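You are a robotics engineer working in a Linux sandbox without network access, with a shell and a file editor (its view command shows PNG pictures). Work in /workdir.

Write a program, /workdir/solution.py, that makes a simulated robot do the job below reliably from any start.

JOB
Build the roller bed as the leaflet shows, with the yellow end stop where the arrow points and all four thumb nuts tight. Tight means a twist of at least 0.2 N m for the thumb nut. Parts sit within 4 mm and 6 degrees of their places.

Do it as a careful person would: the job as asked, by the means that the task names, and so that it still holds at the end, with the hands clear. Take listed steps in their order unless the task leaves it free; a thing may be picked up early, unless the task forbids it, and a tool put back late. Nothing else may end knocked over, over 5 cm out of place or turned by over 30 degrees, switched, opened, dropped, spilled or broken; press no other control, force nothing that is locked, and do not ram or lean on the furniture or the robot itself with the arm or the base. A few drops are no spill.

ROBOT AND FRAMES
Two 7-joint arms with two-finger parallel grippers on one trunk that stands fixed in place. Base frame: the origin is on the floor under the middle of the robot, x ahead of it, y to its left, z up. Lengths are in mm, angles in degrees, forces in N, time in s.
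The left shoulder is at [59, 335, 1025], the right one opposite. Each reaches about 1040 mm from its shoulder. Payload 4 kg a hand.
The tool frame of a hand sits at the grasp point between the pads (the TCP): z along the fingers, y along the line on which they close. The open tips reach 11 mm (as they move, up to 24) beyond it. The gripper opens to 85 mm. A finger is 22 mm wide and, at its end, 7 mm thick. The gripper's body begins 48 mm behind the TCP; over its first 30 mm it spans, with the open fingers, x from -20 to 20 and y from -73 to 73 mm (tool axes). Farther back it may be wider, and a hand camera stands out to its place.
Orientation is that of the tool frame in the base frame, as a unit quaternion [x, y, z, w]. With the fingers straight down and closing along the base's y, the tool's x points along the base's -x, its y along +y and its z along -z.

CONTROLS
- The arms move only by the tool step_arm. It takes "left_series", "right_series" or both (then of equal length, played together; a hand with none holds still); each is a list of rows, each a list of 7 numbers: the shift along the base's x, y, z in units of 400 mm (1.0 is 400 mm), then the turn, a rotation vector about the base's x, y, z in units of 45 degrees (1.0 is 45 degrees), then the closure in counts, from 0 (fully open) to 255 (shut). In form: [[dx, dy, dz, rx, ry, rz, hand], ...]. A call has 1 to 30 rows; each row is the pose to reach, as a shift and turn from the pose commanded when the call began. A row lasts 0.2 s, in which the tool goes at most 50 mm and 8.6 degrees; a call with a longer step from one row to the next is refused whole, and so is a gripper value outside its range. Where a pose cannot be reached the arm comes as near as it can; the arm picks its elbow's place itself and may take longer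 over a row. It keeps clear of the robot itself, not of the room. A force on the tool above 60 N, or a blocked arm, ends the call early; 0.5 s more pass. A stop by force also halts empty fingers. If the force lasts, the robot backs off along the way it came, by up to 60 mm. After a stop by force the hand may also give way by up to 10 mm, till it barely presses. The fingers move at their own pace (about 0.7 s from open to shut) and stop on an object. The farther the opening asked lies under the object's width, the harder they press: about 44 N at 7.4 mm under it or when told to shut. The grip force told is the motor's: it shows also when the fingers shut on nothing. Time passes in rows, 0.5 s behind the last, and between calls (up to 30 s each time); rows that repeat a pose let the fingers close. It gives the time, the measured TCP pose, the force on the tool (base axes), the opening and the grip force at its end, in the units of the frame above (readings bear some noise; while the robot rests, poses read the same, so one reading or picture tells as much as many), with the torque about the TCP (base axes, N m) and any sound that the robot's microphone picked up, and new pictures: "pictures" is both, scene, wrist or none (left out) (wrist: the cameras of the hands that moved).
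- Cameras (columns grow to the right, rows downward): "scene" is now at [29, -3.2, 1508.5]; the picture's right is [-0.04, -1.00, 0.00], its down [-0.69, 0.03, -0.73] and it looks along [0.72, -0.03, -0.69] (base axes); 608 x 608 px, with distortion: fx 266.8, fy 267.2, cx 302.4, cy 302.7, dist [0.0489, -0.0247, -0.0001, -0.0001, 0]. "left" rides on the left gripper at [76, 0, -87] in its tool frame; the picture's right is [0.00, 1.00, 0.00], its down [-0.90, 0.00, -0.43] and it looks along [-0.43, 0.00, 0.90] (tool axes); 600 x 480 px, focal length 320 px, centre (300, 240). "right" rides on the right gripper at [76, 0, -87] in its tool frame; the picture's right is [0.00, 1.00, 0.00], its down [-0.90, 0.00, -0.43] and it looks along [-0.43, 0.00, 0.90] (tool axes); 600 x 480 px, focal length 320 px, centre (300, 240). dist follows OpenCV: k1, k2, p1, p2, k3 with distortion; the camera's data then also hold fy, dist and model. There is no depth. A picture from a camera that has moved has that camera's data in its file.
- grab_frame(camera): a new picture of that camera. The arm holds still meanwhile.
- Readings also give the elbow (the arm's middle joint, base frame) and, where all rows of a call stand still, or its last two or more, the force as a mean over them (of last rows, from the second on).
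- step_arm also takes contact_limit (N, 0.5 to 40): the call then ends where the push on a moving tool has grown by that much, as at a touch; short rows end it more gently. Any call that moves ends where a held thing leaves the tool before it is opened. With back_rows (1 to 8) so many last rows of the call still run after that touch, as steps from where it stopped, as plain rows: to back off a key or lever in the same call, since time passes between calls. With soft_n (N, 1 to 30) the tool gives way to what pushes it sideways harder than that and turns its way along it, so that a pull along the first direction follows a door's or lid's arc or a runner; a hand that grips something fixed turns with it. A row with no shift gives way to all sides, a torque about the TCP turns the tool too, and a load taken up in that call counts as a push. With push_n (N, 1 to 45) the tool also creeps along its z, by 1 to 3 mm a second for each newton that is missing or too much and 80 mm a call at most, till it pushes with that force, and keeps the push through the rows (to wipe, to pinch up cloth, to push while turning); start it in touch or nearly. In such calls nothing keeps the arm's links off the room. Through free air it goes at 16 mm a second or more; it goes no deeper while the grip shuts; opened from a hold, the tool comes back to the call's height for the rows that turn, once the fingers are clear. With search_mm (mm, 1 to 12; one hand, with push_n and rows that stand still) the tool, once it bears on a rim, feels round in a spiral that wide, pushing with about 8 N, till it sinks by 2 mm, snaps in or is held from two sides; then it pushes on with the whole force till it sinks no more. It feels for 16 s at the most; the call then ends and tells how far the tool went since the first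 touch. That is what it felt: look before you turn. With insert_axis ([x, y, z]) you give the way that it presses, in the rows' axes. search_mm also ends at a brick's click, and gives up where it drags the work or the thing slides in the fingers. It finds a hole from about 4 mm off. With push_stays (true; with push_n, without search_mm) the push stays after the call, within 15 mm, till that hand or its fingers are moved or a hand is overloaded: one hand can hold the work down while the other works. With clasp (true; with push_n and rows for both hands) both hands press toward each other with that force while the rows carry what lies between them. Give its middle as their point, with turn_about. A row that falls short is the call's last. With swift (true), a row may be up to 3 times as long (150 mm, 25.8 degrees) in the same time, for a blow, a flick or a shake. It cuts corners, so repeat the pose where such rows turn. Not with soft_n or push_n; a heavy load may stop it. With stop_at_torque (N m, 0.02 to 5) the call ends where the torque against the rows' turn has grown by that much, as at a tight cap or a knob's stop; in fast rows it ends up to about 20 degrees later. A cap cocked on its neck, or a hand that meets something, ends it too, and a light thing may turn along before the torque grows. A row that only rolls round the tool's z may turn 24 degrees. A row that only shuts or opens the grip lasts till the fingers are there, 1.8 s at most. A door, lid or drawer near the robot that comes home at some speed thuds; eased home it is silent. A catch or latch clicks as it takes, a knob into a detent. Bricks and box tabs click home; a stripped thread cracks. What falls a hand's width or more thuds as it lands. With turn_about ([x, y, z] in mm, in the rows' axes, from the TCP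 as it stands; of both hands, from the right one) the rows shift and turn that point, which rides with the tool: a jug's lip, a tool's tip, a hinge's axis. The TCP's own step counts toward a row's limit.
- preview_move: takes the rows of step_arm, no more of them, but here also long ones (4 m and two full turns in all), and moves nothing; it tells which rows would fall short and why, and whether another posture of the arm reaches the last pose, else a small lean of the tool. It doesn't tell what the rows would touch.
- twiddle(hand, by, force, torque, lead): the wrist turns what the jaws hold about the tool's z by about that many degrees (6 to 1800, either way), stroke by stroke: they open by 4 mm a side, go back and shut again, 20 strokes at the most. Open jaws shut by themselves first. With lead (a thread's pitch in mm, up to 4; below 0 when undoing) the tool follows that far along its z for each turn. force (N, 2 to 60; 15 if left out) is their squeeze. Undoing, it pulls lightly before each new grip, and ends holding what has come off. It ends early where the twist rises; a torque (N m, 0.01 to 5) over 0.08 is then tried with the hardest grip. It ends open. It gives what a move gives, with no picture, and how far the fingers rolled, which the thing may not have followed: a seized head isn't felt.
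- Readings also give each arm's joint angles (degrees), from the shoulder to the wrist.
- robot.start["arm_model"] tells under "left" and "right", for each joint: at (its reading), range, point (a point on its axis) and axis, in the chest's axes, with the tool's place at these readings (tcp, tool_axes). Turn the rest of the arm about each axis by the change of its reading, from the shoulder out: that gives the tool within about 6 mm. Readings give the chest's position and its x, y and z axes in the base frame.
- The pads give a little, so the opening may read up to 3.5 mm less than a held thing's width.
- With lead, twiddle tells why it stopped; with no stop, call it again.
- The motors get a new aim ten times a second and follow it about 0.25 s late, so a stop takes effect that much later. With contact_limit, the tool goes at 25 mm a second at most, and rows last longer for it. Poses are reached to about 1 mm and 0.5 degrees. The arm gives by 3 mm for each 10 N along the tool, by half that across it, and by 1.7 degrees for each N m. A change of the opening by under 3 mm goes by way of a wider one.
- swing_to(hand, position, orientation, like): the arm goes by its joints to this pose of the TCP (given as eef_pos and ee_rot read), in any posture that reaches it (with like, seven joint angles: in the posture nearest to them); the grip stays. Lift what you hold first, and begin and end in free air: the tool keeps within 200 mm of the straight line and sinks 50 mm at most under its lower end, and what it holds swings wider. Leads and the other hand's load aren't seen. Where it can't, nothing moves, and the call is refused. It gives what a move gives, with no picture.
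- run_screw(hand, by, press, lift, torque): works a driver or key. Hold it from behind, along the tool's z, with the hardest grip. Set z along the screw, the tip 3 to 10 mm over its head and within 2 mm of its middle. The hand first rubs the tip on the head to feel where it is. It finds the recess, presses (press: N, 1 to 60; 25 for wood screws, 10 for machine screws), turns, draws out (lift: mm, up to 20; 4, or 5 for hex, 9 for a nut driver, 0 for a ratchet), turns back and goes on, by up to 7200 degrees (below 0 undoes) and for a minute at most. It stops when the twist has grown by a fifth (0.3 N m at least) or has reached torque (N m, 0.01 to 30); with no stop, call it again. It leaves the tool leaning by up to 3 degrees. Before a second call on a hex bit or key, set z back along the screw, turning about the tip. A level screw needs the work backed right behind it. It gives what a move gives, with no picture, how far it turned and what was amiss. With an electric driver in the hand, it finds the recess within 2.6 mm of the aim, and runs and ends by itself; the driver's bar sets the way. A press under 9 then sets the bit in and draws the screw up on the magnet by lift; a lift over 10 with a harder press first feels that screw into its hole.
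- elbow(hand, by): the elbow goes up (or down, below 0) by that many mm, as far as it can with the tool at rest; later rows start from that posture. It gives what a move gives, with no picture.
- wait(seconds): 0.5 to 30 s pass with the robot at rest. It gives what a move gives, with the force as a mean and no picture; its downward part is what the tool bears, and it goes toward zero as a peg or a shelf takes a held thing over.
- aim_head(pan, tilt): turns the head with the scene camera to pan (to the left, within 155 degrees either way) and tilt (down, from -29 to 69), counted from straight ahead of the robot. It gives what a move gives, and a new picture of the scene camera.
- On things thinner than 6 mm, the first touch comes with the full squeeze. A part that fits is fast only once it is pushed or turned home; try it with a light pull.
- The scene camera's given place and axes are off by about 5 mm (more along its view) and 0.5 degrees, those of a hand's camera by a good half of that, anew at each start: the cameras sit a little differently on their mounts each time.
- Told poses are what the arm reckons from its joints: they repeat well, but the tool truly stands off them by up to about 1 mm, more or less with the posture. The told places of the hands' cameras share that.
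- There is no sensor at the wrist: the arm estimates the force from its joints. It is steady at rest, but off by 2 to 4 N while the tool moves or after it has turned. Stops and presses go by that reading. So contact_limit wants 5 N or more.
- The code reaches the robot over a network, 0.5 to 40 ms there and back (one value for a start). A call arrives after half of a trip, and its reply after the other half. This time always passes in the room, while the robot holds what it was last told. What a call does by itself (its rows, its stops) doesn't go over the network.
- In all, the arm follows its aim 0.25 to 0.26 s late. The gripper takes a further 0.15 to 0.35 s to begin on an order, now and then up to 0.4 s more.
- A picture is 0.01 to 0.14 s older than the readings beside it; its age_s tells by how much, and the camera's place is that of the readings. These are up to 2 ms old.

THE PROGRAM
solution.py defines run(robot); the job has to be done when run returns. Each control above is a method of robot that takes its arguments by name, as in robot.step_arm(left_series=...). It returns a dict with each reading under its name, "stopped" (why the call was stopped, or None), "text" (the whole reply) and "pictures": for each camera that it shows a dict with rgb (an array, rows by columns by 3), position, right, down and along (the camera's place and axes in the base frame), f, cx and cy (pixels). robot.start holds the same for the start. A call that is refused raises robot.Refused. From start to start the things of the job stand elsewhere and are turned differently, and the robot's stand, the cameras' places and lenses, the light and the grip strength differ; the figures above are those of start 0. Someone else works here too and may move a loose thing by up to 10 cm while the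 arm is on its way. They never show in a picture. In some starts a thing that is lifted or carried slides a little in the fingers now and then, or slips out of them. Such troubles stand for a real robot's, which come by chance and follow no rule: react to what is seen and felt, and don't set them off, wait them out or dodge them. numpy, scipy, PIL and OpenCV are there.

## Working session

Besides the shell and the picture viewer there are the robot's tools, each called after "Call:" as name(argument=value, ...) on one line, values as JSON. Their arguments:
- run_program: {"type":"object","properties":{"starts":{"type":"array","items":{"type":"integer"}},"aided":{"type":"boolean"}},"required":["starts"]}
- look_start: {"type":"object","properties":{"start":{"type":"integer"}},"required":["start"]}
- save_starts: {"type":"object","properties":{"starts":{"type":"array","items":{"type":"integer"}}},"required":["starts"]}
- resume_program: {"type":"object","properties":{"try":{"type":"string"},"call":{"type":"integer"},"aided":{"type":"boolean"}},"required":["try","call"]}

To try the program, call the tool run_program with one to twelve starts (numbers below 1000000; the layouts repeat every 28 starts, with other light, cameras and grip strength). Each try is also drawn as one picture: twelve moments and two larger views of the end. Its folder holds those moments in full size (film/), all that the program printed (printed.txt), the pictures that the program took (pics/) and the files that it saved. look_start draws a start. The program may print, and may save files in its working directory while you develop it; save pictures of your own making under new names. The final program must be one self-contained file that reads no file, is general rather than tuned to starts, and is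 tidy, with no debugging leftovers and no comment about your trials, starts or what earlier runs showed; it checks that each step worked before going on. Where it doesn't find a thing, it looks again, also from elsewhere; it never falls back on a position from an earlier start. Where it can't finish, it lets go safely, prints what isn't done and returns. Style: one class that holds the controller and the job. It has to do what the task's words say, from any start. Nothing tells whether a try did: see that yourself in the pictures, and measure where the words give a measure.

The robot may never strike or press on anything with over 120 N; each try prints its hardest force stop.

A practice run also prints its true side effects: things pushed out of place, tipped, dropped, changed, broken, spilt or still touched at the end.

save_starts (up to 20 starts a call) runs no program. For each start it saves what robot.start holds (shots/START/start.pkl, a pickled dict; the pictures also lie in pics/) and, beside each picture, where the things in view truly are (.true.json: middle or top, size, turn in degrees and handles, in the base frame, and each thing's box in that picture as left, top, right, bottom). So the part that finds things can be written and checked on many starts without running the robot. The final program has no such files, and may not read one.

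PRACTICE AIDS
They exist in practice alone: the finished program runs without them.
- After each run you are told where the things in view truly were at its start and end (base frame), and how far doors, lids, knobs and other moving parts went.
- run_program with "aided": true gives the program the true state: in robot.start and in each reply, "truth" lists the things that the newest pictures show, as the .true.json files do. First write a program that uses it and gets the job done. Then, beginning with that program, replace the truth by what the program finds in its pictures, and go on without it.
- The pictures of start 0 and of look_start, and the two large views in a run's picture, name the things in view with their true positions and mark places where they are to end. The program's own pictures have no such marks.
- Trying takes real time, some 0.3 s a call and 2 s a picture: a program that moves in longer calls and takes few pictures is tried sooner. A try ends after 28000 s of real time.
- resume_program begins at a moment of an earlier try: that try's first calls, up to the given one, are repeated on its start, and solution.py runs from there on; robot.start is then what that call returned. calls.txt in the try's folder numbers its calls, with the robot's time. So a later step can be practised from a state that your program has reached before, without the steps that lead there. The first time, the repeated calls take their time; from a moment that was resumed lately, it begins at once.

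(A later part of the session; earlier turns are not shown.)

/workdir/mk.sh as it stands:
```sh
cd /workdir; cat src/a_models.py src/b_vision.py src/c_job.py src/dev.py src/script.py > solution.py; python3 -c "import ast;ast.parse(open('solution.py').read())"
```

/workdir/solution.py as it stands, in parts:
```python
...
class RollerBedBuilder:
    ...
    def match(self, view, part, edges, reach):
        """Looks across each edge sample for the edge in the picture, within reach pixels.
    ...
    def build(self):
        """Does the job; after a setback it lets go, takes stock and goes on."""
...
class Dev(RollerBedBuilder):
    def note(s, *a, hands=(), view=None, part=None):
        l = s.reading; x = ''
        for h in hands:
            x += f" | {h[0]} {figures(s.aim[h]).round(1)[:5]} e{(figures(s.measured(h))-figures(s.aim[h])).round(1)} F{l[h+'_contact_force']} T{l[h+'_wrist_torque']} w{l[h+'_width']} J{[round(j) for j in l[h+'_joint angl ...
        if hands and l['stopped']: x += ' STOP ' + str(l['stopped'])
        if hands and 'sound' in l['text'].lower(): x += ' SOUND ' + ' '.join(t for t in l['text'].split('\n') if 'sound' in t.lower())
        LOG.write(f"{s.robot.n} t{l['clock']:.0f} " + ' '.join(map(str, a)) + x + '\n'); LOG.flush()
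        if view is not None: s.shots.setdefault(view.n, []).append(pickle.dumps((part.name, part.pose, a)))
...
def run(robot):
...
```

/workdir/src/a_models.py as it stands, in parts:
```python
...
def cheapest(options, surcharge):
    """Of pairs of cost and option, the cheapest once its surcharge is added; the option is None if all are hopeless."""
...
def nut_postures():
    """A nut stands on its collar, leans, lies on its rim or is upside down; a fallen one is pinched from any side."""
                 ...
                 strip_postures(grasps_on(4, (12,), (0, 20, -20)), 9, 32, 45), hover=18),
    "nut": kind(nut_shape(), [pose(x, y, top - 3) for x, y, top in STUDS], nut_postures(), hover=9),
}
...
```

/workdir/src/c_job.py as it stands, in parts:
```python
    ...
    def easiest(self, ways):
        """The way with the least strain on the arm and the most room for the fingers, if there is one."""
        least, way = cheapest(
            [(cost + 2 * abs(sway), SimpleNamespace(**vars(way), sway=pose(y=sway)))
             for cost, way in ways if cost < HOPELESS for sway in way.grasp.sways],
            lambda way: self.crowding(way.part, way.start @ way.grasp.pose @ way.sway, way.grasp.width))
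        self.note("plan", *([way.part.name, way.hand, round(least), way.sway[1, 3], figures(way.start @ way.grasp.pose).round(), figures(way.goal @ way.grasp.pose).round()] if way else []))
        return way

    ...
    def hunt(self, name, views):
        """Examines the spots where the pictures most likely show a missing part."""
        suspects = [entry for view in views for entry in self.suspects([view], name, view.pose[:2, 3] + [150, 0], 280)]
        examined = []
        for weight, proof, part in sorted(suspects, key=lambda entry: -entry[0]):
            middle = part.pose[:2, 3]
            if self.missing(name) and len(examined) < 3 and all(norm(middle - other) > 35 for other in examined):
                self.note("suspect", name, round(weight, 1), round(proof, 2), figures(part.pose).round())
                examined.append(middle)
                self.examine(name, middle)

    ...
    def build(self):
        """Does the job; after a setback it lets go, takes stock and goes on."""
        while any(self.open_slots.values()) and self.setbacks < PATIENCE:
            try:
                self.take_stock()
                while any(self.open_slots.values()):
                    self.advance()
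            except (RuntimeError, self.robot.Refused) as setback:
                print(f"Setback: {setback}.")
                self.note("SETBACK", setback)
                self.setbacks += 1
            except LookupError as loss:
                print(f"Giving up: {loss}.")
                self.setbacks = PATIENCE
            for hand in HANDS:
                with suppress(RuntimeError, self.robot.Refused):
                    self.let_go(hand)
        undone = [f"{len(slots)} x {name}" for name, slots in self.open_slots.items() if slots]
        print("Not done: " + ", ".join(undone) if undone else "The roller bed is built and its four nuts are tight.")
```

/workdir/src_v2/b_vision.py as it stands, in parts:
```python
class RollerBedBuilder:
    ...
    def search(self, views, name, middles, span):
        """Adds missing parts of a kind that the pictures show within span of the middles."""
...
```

Call:
run_program(starts=[113,115,109,110])

```text
start 113: the program ran to its end; ended at 1245 s after 786 calls; force stops 0; side effects: none; picture: runs/028_start113/film.png
truly, at the start (base frame, mm): roller bed base middle [705.0, -26.0, 769.0], turned -93.0 degrees; notched rail middle [673.0, 178.0, 754.0], turned 1.0 degrees; keeper strip middle [722.0, 242.0, 751.0], turned 1.0 degrees; notched rail middle [708.0, -244.0, 754.0], turned 2.0 degrees; keeper strip middle [686.0, -292.0, 751.0], turned -2.0 degrees; roller middle [559.0, 405.0, 759.0], turned -90.0 degrees; roller middle [619.0, 404.0, 759.0], turned -90.0 degrees; roller middle [679.0, 404.0, 759.0], turned -90.0 degrees; roller middle [561.0, -470.0, 759.0], turned -65.0 degrees; roller middle [615.0, -445.0, 759.0], turned -65.0 degrees; roller middle [670.0, -419.0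, 759.0], turned -65.0 degrees; end stop middle [554.0, -48.0, 756.0], turned -88.0 degrees; thumb nut middle [660.0, 294.0, 749.0], turned 10.0 degrees; thumb nut middle [744.0, 290.0, 749.0], turned 0.0 degrees; thumb nut middle [782.0, -355.0, 749.0], turned 5.0 degrees; thumb nut middle [881.0, -376.0, 749.0], turned -27.0 degrees
truly, at the end (base frame, mm): roller bed base middle [647.0, -7.0, 769.0], turned -93.0 degrees; notched rail middle [572.0, -3.0, 766.0], turned -93.0 degrees; keeper strip middle [723.0, -12.0, 791.0], turned -93.0 degrees; notched rail middle [722.0, -11.0, 766.0], turned 87.0 degrees; keeper strip middle [573.0, -4.0, 791.0], turned 87.0 degrees; roller middle [649.0, 17.0, 775.0], turned -3.0 degrees; roller middle [652.0, 64.0, 775.0], turned -3.0 degrees; roller middle [654.0, 112.0, 775.0], turned -3.0 degrees; roller middle [646.0, -31.0, 775.0], turned 177.0 degrees; roller middle [644.0, -79.0, 775.0], turned 177.0 degrees; roller middle [642.0, -127.0, 775.0], turned 177.0 degrees; end stop middle [640.0, -152.0, 800.0], turned -3.0 degrees; thumb nut middle [580.0, 142.0, 793.0], turned -23.0 degrees; thumb nut middle [730.0, 133.0, 793.0], turned -34.0 degrees; thumb nut middle [565.0, -148.0, 797.0], turned -16.0 degrees; thumb nut middle [715.0, -156.0, 797.0], turned -60.0 degrees
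A nut is tight, with a twist of about 0.32 N m.
A nut is tight, with a twist of about 0.42 N m.
A nut is tight, with a twist of about 0.46 N m.
A nut is tight, with a twist of about 0.43 N m.
The roller bed is built and its four nuts are tight.

start 115: the program ran to its end; ended at 1384 s after 921 calls; force stops 0; side effects: none; picture: runs/028_start115/film.png
truly, at the start (base frame, mm): roller bed base middle [690.0, -32.0, 769.0], turned -94.0 degrees; notched rail middle [777.0, 189.0, 754.0], turned -3.0 degrees; keeper strip middle [778.0, 239.0, 751.0], turned -2.0 degrees; notched rail middle [689.0, -235.0, 754.0], turned 0.0 degrees; keeper strip middle [703.0, -284.0, 751.0], turned 1.0 degrees; roller middle [556.0, 401.0, 759.0], turned -102.0 degrees; roller middle [614.0, 388.0, 759.0], turned -102.0 degrees; roller middle [673.0, 375.0, 759.0], turned -102.0 degrees; roller middle [555.0, -462.0, 759.0], turned -78.0 degrees; roller middle [614.0, -449.0, 759.0], turned -78.0 degrees; roller middle [672.0, -436.0, 759.0], turned -78.0 degrees; end stop middle [540.0, -41.0, 756.0], turned -103.0 degrees; thumb nut middle [779.0, 293.0, 749.0], turned 22.0 degrees; thumb nut middle [866.0, 291.0, 749.0], turned 14.0 degrees; thumb nut middle [834.0, -364.0, 749.0], turned -8.0 degrees; thumb nut middle [756.0, -356.0, 749.0], turned 4.0 degrees
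truly, at the end (base frame, mm): roller bed base middle [641.0, -25.0, 769.0], turned -92.0 degrees; notched rail middle [565.0, -22.0, 766.0], turned -92.0 degrees; keeper strip middle [716.0, -27.0, 791.0], turned -92.0 degrees; notched rail middle [716.0, -27.0, 766.0], turned 88.0 degrees; keeper strip middle [567.0, -22.0, 791.0], turned 88.0 degrees; roller middle [643.0, -1.0, 775.0], turned -2.0 degrees; roller middle [644.0, 47.0, 775.0], turned -2.0 degrees; roller middle [645.0, 95.0, 775.0], turned -2.0 degrees; roller middle [641.0, -48.0, 775.0], turned 178.0 degrees; roller middle [640.0, -96.0, 775.0], turned 178.0 degrees; roller middle [639.0, -144.0, 775.0], turned 178.0 degrees; end stop middle [637.0, -169.0, 800.0], turned -2.0 degrees; thumb nut middle [570.0, 122.0, 793.0], turned -5.0 degrees; thumb nut middle [720.0, 118.0, 793.0], turned -18.0 degrees; thumb nut middle [711.0, -172.0, 797.0], turned -49.0 degrees; thumb nut middle [561.0, -168.0, 797.0], turned -25.0 degrees
Setback: the stop isn't where it was.
A nut is tight, with a twist of about 0.41 N m.
A nut is tight, with a twist of about 0.41 N m.
A nut is tight, with a twist of about 0.26 N m.
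A nut is tight, with a twist of about 0.30 N m.
The roller bed is built and its four nuts are tight.

start 109: the program ran to its end; ended at 1271 s after 814 calls; force stops 0; side effects: none; picture: runs/028_start109/film.png
truly, at the start (base frame, mm): roller bed base middle [693.0, -34.0, 769.0], turned -84.0 degrees; notched rail middle [675.0, 184.0, 754.0], turned 0.0 degrees; keeper strip middle [686.0, 231.0, 751.0], turned 2.0 degrees; notched rail middle [692.0, -241.0, 754.0], turned 3.0 degrees; keeper strip middle [700.0, -287.0, 751.0], turned 0.0 degrees; roller middle [557.0, 417.0, 759.0], turned -108.0 degrees; roller middle [614.0, 398.0, 759.0], turned -108.0 degrees; roller middle [671.0, 379.0, 759.0], turned -108.0 degrees; roller middle [568.0, -406.0, 759.0], turned -85.0 degrees; roller middle [628.0, -401.0, 759.0], turned -85.0 degrees; roller middle [687.0, -396.0, 759.0], turned -85.0 degrees; end stop middle [549.0, -19.0, 756.0], turned -92.0 degrees; thumb nut middle [752.0, 303.0, 749.0], turned 11.0 degrees; thumb nut middle [873.0, 352.0, 749.0], turned 28.0 degrees; thumb nut middle [839.0, -370.0, 749.0], turned -20.0 degrees; thumb nut middle [784.0, -424.0, 749.0], turned -9.0 degrees
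truly, at the end (base frame, mm): roller bed base middle [647.0, -30.0, 769.0], turned -86.0 degrees; notched rail middle [572.0, -35.0, 766.0], turned -86.0 degrees; keeper strip middle [572.0, -36.0, 791.0], turned -86.0 degrees; notched rail middle [722.0, -25.0, 766.0], turned 94.0 degrees; keeper strip middle [722.0, -25.0, 791.0], turned 94.0 degrees; roller middle [642.0, 42.0, 775.0], turned 4.0 degrees; roller middle [639.0, 89.0, 775.0], turned 4.0 degrees; roller middle [655.0, -150.0, 775.0], turned 4.0 degrees; roller middle [649.0, -54.0, 775.0], turned -176.0 degrees; roller middle [644.0, -6.0, 775.0], turned -176.0 degrees; roller middle [652.0, -101.0, 775.0], turned -176.0 degrees; end stop middle [658.0, -174.0, 800.0], turned 4.0 degrees; thumb nut middle [562.0, 109.0, 793.0], turned -9.0 degrees; thumb nut middle [712.0, 119.0, 793.0], turned -7.0 degrees; thumb nut middle [732.0, -170.0, 797.0], turned -39.0 degrees; thumb nut middle [583.0, -180.0, 797.0], turned -37.0 degrees
Setback: the keeper isn't where it was.
A nut is tight, with a twist of about 0.26 N m.
A nut is tight, with a twist of about 0.34 N m.
A nut is tight, with a twist of about 0.31 N m.
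A nut is tight, with a twist of about 0.31 N m.
The roller bed is built and its four nuts are tight.

start 110: the program ran to its end; ended at 1392 s after 886 calls; force stops 0; side effects: none; picture: runs/028_start110/film.png
truly, at the start (base frame, mm): roller bed base middle [708.0, -10.0, 769.0], turned -89.0 degrees; notched rail middle [684.0, 188.0, 754.0], turned 0.0 degrees; keeper strip middle [721.0, 245.0, 751.0], turned -1.0 degrees; notched rail middle [677.0, -217.0, 754.0], turned 0.0 degrees; keeper strip middle [685.0, -265.0, 751.0], turned 3.0 degrees; roller middle [571.0, 434.0, 759.0], turned -118.0 degrees; roller middle [624.0, 406.0, 759.0], turned -118.0 degrees; roller middle [677.0, 379.0, 759.0], turned -118.0 degrees; roller middle [547.0, -410.0, 759.0], turned -82.0 degrees; roller middle [607.0, -402.0, 759.0], turned -82.0 degrees; roller middle [666.0, -394.0, 759.0], turned -82.0 degrees; end stop middle [580.0, -10.0, 756.0], turned -87.0 degrees; thumb nut middle [818.0, 310.0, 749.0], turned 0.0 degrees; thumb nut middle [776.0, 361.0, 749.0], turned 2.0 degrees; thumb nut middle [769.0, -321.0, 749.0], turned -25.0 degrees; thumb nut middle [740.0, -439.0, 749.0], turned 1.0 degrees
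truly, at the end (base frame, mm): roller bed base middle [649.0, 1.0, 769.0], turned -90.0 degrees; notched rail middle [574.0, 0.0, 766.0], turned -90.0 degrees; keeper strip middle [725.0, 1.0, 791.0], turned -90.0 degrees; notched rail middle [724.0, 1.0, 766.0], turned 90.0 degrees; keeper strip middle [574.0, 0.0, 791.0], turned 90.0 degrees; roller middle [649.0, 24.0, 775.0], turned 0.0 degrees; roller middle [649.0, 72.0, 775.0], turned 0.0 degrees; roller middle [649.0, 120.0, 775.0], turned 0.0 degrees; roller middle [647.0, -24.0, 775.0], turned 180.0 degrees; roller middle [649.0, -71.0, 775.0], turned -180.0 degrees; roller middle [650.0, -119.0, 775.0], turned -180.0 degrees; end stop middle [651.0, -144.0, 800.0], turned 0.0 degrees; thumb nut middle [723.0, 146.0, 793.0], turned -68.0 degrees; thumb nut middle [573.0, 145.0, 793.0], turned -51.0 degrees; thumb nut middle [725.0, -144.0, 797.0], turned -85.0 degrees; thumb nut middle [575.0, -145.0, 797.0], turned -41.0 degrees
Setback: the rail slipped out of the fingers.
Setback: the stop slipped out of the fingers.
Setback: the stop slipped out of the fingers.
A nut is tight, with a twist of about 0.47 N m.
A nut is tight, with a twist of about 0.51 N m.
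A nut is tight, with a twist of about 0.53 N m.
A nut is tight, with a twist of about 0.45 N m.
The roller bed is built and its four nuts are tight.
```

```bash
cd /workdir && cat > t22.py <<'EOF'
import re,sys,glob,numpy as np
for d in sorted(glob.glob('runs/'+sys.argv[1])):
    L=open(d+'/log.txt').read().split('\n')
    for i,l in enumerate(L):
        if ' twists ' in l:
            k=i-1; rows=[]
            while ' grip ' not in L[k]:
                m=re.search(r'e\[([^\]]*)\].* T\[([^\]]*)\] w([\d.]+)',L[k]); rows.append((float(m[1].split()[3]),float(m[2].split(',')[2]),float(m[3]))); k-=1
            rows=np.array(rows[::-1]); t=(rows[:,1]+rows[:,0]/1.7)/2
            tail=' '.join(L[i:i+3]); tail=tail[tail.index(']')+1:].split()[:4]
            if tail[-1]=='TIGHT':
                print(d[-3:],l.split()[0],len(t),*tail,'t',' '.join('%d'%round(100*x) for x in t[-11:]),'| w',' '.join('%d'%round(10*(x-25)) for x in rows[-5:,2]))
            else: print(d[-3:],l.split()[0],len(t),*tail,'wrange',round(np.ptp(rows[3:,2]),1))
    print(' stops:',[l.split()[0] for l in L if 'torque grew' in l or 'left the tool' in l or 'blocked' in l], 'gaps',[l.split()[3] for l in L if ' gap ' in l])
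EOF
python3 t22.py '028_*'
```

```text
109 420 45 -0.06 0.07 22.9 LOOSE wrange 0.0
109 440 7 -0.05 0.26 22.3 TIGHT t -4 -4 9 17 12 25 17 | w 2 2 2 6 14
109 538 45 0.02 0.13 22.8 LOOSE wrange 0.0
109 562 11 0.03 0.34 22.6 TIGHT t 3 7 17 15 8 2 16 26 18 45 29 | w -2 2 2 2 9
109 659 45 0.0 0.08 23.2 LOOSE wrange 0.0
109 684 12 0.05 0.31 22.7 TIGHT t 10 6 0 4 9 16 36 22 39 32 24 | w -2 2 2 6 14
109 783 45 -0.11 0.08 22.7 LOOSE wrange 0.0
109 802 6 -0.05 0.31 22.3 TIGHT t 5 2 23 15 30 24 | w -2 2 2 2 9
 stops: [] gaps ['6.2', '0.66', '0.65', '6.22', '0.23', '-0.09', '6.4', '0.4', '0.2', '5.9', '0.48', '0.3']
110 481 45 0.03 0.16 42.4 LOOSE wrange 0.0
110 506 12 0.22 0.47 42.2 TIGHT t 26 36 33 25 29 40 53 57 52 66 72 | w 2 2 2 6 9
110 604 45 0.01 0.11 42.3 LOOSE wrange 0.0
110 631 14 0.09 0.51 42.7 TIGHT t 9 15 16 29 7 32 45 37 44 64 59 | w 2 2 2 6 9
110 729 45 -0.08 0.09 42.7 LOOSE wrange 0.0
110 753 11 -0.1 0.53 42.4 TIGHT t -6 9 18 4 12 18 23 22 25 32 57 | w -2 -2 2 2 2
110 853 45 0.0 0.11 43.2 LOOSE wrange 0.0
110 874 8 0.07 0.45 42.6 TIGHT t 19 23 31 27 40 38 44 62 | w -2 2 2 2 2
 stops: [] gaps ['6.66', '0.06', '0.33', '6.36', '1.05', '1.64', '6.3', '0.53', '0.52', '6.59', '0.44', '-0.34']
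113 390 45 -0.02 0.11 27.9 LOOSE wrange 0.0
113 412 9 0.03 0.32 27.5 TIGHT t 3 5 4 18 23 29 30 30 39 | w -2 2 2 2 8
113 513 45 -0.04 0.12 28.4 LOOSE wrange 0.0
113 534 8 -0.05 0.42 28.5 TIGHT t 9 8 11 17 19 25 43 29 | w 2 2 2 5 8
113 632 45 -0.03 0.16 27.6 LOOSE wrange 0.0
113 655 10 -0.07 0.46 28.0 TIGHT t -7 6 6 15 15 13 19 8 39 37 | w -2 2 2 2 2
113 753 45 -0.01 0.16 27.7 LOOSE wrange 0.0
113 774 8 -0.03 0.43 28.0 TIGHT t 10 3 21 20 27 36 41 30 | w 2 2 2 5 15
 stops: [] gaps ['5.79', '0.63', '0.33', '6.37', '-0.06', '0.29', '6.41', '0.15', '0.22', '5.89', '-0.15', '0.17']
115 416 45 -0.06 0.08 24.5 LOOSE wrange 0.0
115 439 10 -0.07 0.41 24.7 TIGHT t -2 10 8 0 15 12 27 30 31 21 | w 2 2 2 6 14
115 540 45 -0.1 0.11 24.5 LOOSE wrange 0.0
115 559 6 0.0 0.41 24.8 TIGHT t 10 20 20 36 34 47 | w 2 2 2 2 10
115 656 45 -0.07 0.11 25.1 LOOSE wrange 0.0
115 714 45 -0.03 0.18 25.0 LOOSE wrange 0.0
115 733 6 -0.08 0.26 24.8 TIGHT t 10 6 16 14 18 17 | w 2 2 2 6 10
115 830 45 -0.16 0.16 24.8 LOOSE wrange 0.0
115 888 45 -0.03 0.1 25.1 LOOSE wrange 0.0
115 909 8 -0.01 0.3 25.1 TIGHT t 2 0 8 13 17 25 30 20 | w -2 2 2 2 10
 stops: [] gaps ['5.98', '-0.04', '0.37', '6.03', '0.78', '1.09', '5.28', '0.37', '-0.26', '-0.74', '5.59', '0.93', '0.42', '0.91']
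```

```bash
cd /workdir && cat > final.py <<'EOF'
"""Builds the tidy program from the sources: python3 final.py [out]"""
import re, sys, ast
s = ''.join(open(f'src/{n}.py').read() for n in ('a_models', 'b_vision', 'c_job'))
s = ''.join(l for l in s.splitlines(True) if not re.match(r'\s*self\.note\(', l))
s = s.rstrip() + '\n\n\ndef run(robot):\n    RollerBedBuilder(robot).build()\n'
ast.parse(s); assert 'note(' not in s
open(sys.argv[1] if len(sys.argv) > 1 else 'solution.py', 'w').write(s)
# unused names
tree = ast.parse(s)
loads = {n.id for n in ast.walk(tree) if isinstance(n, ast.Name) and isinstance(n.ctx, ast.Load)} | {n.attr for n in ast.walk(tree) if isinstance(n, ast.Attribute)}
for f in ast.walk(tree):
    if isinstance(f, ast.FunctionDef):
        if f.name not in loads and f.name not in ('run', '__init__'): print('unused function', f.name)
        used = {n.id for n in ast.walk(f) if isinstance(n, ast.Name) and isinstance(n.ctx, ast.Load)}
        names = {n.id for n in ast.walk(f) if isinstance(n, ast.Name) and isinstance(n.ctx, ast.Store)} | {a.arg for a in f.args.args}
        for n in names - used - {'_', 'self'}:
            if f.name != 'kind': print('unused', f.name, n)
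for n in tree.body:
    if isinstance(n, ast.Assign):
        for t in ast.walk(n.targets[0]):
            if isinstance(t, ast.Name) and t.id not in loads: print('unused constant', t.id)
print(len(s.splitlines()), 'lines; longest', max(map(len, s.splitlines())), '; over 130:', sum(len(l) > 130 for l in s.splitlines()))
EOF
python3 final.py /tmp/f.py; awk 'length>125 {print NR": "length}' /tmp/f.py | tr '\n' ' '; grep -h ' examine ' runs/02[1-8]_*/log.txt | awk '{$1="";$2="";print}' | sed -E 's/  */ /g; s/\[ /[/g' | cut -c1-90 | sort | awk '{print $2,$3,$4,$5}' | tr '\n' ';'
```

```text
unused easiest least
unused hunt proof
unused hunt weight
1350 lines; longest 135 ; over 130: 3
165: 131 261: 128 468: 129 538: 126 561: 132 589: 128 592: 128 757: 129 793: 130 796: 128 810: 126 865: 126 1001: 127 1106: 135 1120: 126 keeper [1003. -88.] 0.55;keeper [1003. 100.] 0.47;keeper [1010. 59.] 0.53;keeper [1042. 178.] 0.43;keeper [1059. 250.] 0;keeper [1135. 72.] 0.56;keeper [1138. -138.] 0;keeper [429. 415.] 0;keeper [441. 424.] 0.41;keeper [467. 395.] 0;keeper [476. -506.] 0;keeper [491. -460.] 0;keeper [497. -476.] 0;keeper [512. 372.] 0;keeper [514. -364.] 0;keeper [534. -214.] 0;keeper [546. -544.] 0;keeper [548. -384.] 0;keeper [561. 412.] 0;keeper [566. 380.] 0;keeper [585. -295.] 0;keeper [590. -14.] 0;keeper [674. 235.] 0.95;keeper [683. -305.] 0.75;keeper [686. 257.] 0.94;keeper [688. 260.] 0.85;keeper [709. -111.] 0.84;keeper [718. -309.] 0.72;keeper [724. 247.] 0.93;keeper [969. -39.] 0.56;keeper [992. 1.] 0.5;keeper [999. 25.] 0.55;nut [481. -211.] 0.2;nut [483. -213.] 0.2;nut [484. -213.] 0.15;nut [527. 385.] 0.3;nut [528. 417.] 0.3;nut [529. 382.] 0.29;nut [530. 378.] 0.33;nut [532. 401.] 0.17;nut [545. 373.] 0.31;nut [549. 413.] 0.24;nut [551. 375.] 0.27;nut [557.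 345.] 0.17;nut [563. -470.] 0.2;nut [568. -479.] 0.19;nut [601. 338.] 0.18;nut [605. 416.] 0.21;nut [607. 416.] 0.22;nut [610. 416.] 0.23;nut [611. 319.] 0;nut [612. 414.] 0.24;nut [621. -427.] 0.16;nut [645. -416.] 0.19;nut [658. 419.] 0.25;nut [660. -409.] 0.21;nut [664. 423.] 0.23;nut [664. 424.] 0.24;nut [665. -396.] 0.19;nut [669. -402.] 0.2;nut [669. -402.] 0.21;nut [673. -378.] 0.96;nut [676. 415.] 0.24;nut [684. -169.] 0.21;nut [684. -169.] 0.22;nut [684. -169.] 0.25;nut [685. 414.] 0.26;nut [686. -392.] 0.19;nut [691. 19.] 0.18;nut [691. 420.] 0.26;nut [698. 128.] 0.95;nut [736. -351.] 0.95;nut [747. -402.] 0.9;nut [769. 300.] 0.91;nut [788. 352.] 0.86;nut [795. 400.] 0.96;nut [850. 176.] 0;nut [857. -337.] 0.94;nut [865. -331.] 0.6;nut [865. -335.] 0.52;nut [877. 143.] 0.39;nut [890. -339.] 0.21;nut [896. -337.] 0.56;nut [902. 91.] 0.63;nut [910. -129.] 0.4;nut [916. 89.] 0.6;nut [919. 78.] 0.58;nut [927. -124.] 0.53;nut [927. 112.] 0.45;nut [929. 167.] 0.47;nut [932. -112.] 0.41;nut [941. -110.] 0.39;nut [941. 101.] 0.46;nut [946. -99.] 0.53;nut [946. 0.] 0.54;nut [948. -6.] 0.35;nut [948. 100.] 0.36;nut [949. -5.] 0.4;nut [949. -5.] 0.47;nut [950. 107.] 0.53;nut [953. 39.] 0.43;nut [953. 87.] 0.42;nut [956. 99.] 0.46;rail [627. 175.] 0.92;rail [663. -40.] 0.87;rail [669. 194.] 0.86;rail [672. 175.] 0.71;rail [676. 168.] 0.69;rail [676. 169.] 0.69;rail [682. 184.] 0.87;rail [713. -227.] 0.57;rail [713. -227.] 0.57;rail [732. -17.] 0.88;rail [755. -217.] 0.92;rail [755. -233.] 0.94;rail [759. 197.] 0.91;roller [542. -418.] 0.87;roller [688. -403.] 0.75;roller [750. 290.] 0.64;stop [557. -72.] 0.92;stop [567. -22.] 0.95;stop [574. -94.] 0.93;stop [578. -12.] 0.96;stop [648. 23.] 0.94;stop [681. 204.] 0.96;stop [811. 198.] 0.95;
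```

```bash
cd /workdir && grep -E ' examine nut \[ *8[69][56]' runs/02[1-8]_*/log.txt | cut -c1-170; grep -E 'examine rail \[ *(67[26]|713)' runs/02[1-8]_*/log.txt | cut -c1-170; for n in nut rail keeper stop roller; do echo $n $(grep -h " measure $n " runs/02[458]_*/log.txt | awk '{print $5}' | sort -n | head -24 | tr '\n' ' ') of $(grep -h " measure $n " runs/02[458]_*/log.txt | wc -l); done
```

```text
runs/022_start3/log.txt:96 t159 examine nut [ 865. -331.] 0.6 [ 889.9 -339.4  756.7  -93.2   -2.4  179.8]
runs/022_start3/log.txt:205 t311 examine nut [ 865. -335.] 0.52 [ 896.3 -340.2  741.5 -175.1   37.3    4.6]
runs/022_start3/log.txt:254 t377 examine nut [ 896. -337.] 0.56 [ 891.3 -338.9  756.2  -71.5    0.   172.6]
runs/022_start1/log.txt:102 t223 examine rail [676. 169.] 0.69 [680.4 197.6 750.5 174.   -0.1 269.4]
runs/022_start1/log.txt:127 t283 examine rail [676. 168.] 0.69 [679.8 197.5 750.1 173.9   0.  269.5]
runs/022_start1/log.txt:214 t441 examine rail [ 713. -227.] 0.57 [ 710.6 -254.   751.    -4.5   -0.   270. ]
runs/022_start1/log.txt:250 t537 examine rail [672. 175.] 0.71 [ 672.7  204.5  750.3 -179.6   -0.1  269.4]
runs/022_start1/log.txt:276 t601 examine rail [ 713. -227.] 0.57 [ 711.1 -254.1  750.    -4.5   -0.   270.1]
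nut 0.5 0.5 0.5 0.5 0.72 0.75 0.76 0.78 0.78 0.79 0.8 0.8 0.8 0.8 0.8 0.8 0.81 0.81 0.81 0.82 0.82 0.82 0.82 0.82 of 628
rail 0.5 0.7 0.73 0.74 0.77 0.77 0.78 0.79 0.79 0.79 0.79 0.79 0.79 0.8 0.8 0.8 0.8 0.8 0.81 0.81 0.81 0.81 0.81 0.82 of 264
keeper 0.5 0.5 0.61 0.63 0.64 0.65 0.66 0.67 0.67 0.68 0.7 0.72 0.72 0.73 0.75 0.75 0.76 0.77 0.77 0.78 0.78 0.78 0.79 0.79 of 259
stop 0.5 0.5 0.81 0.83 0.84 0.84 0.84 0.84 0.84 0.85 0.86 0.86 0.86 0.87 0.87 0.87 0.88 0.88 0.88 0.88 0.88 0.89 0.89 0.89 of 168
roller 0.43 0.49 0.58 0.6 0.61 0.61 0.65 0.66 0.66 0.67 0.67 0.67 0.67 0.67 0.68 0.68 0.68 0.68 0.68 0.68 0.68 0.69 0.69 0.69 of 613
```

```bash
cd /workdir && python3 - <<'EOF'
p='src/a_models.py'; s=open(p).read()
s=s.replace('nut_postures(), hover=9),','nut_postures(), hover=9, proof=0.55),')
open(p,'w').write(s)
p='src/c_job.py'; s=open(p).read()
s=s.replace('''        least, way = cheapest(
            [(cost + 2''','''        _, way = cheapest(
            [(cost + 2''').replace('way.hand, round(least), way.sway','way.hand, round(_), way.sway')
s=s.replace('''        for weight, proof, part in sorted(suspects, key=lambda entry: -entry[0]):''','''        for *_, part in sorted(suspects, key=lambda entry: -entry[0]):''')
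s=s.replace('self.note("suspect", name, round(weight, 1), round(proof, 2), figures','self.note("suspect", name, np.round(_, 2), figures')
s=s.replace('except (RuntimeError, self.robot.Refused) as setback:','except (RuntimeError, ValueError, self.robot.Refused) as setback:')
s=s.replace('with suppress(RuntimeError, self.robot.Refused):\n                    self.let_go','with suppress(RuntimeError, ValueError, self.robot.Refused):\n                    self.let_go')
open(p,'w').write(s)
EOF
python3 final.py /tmp/f.py; sh mk.sh
```

```text
1350 lines; longest 135 ; over 130: 3
```

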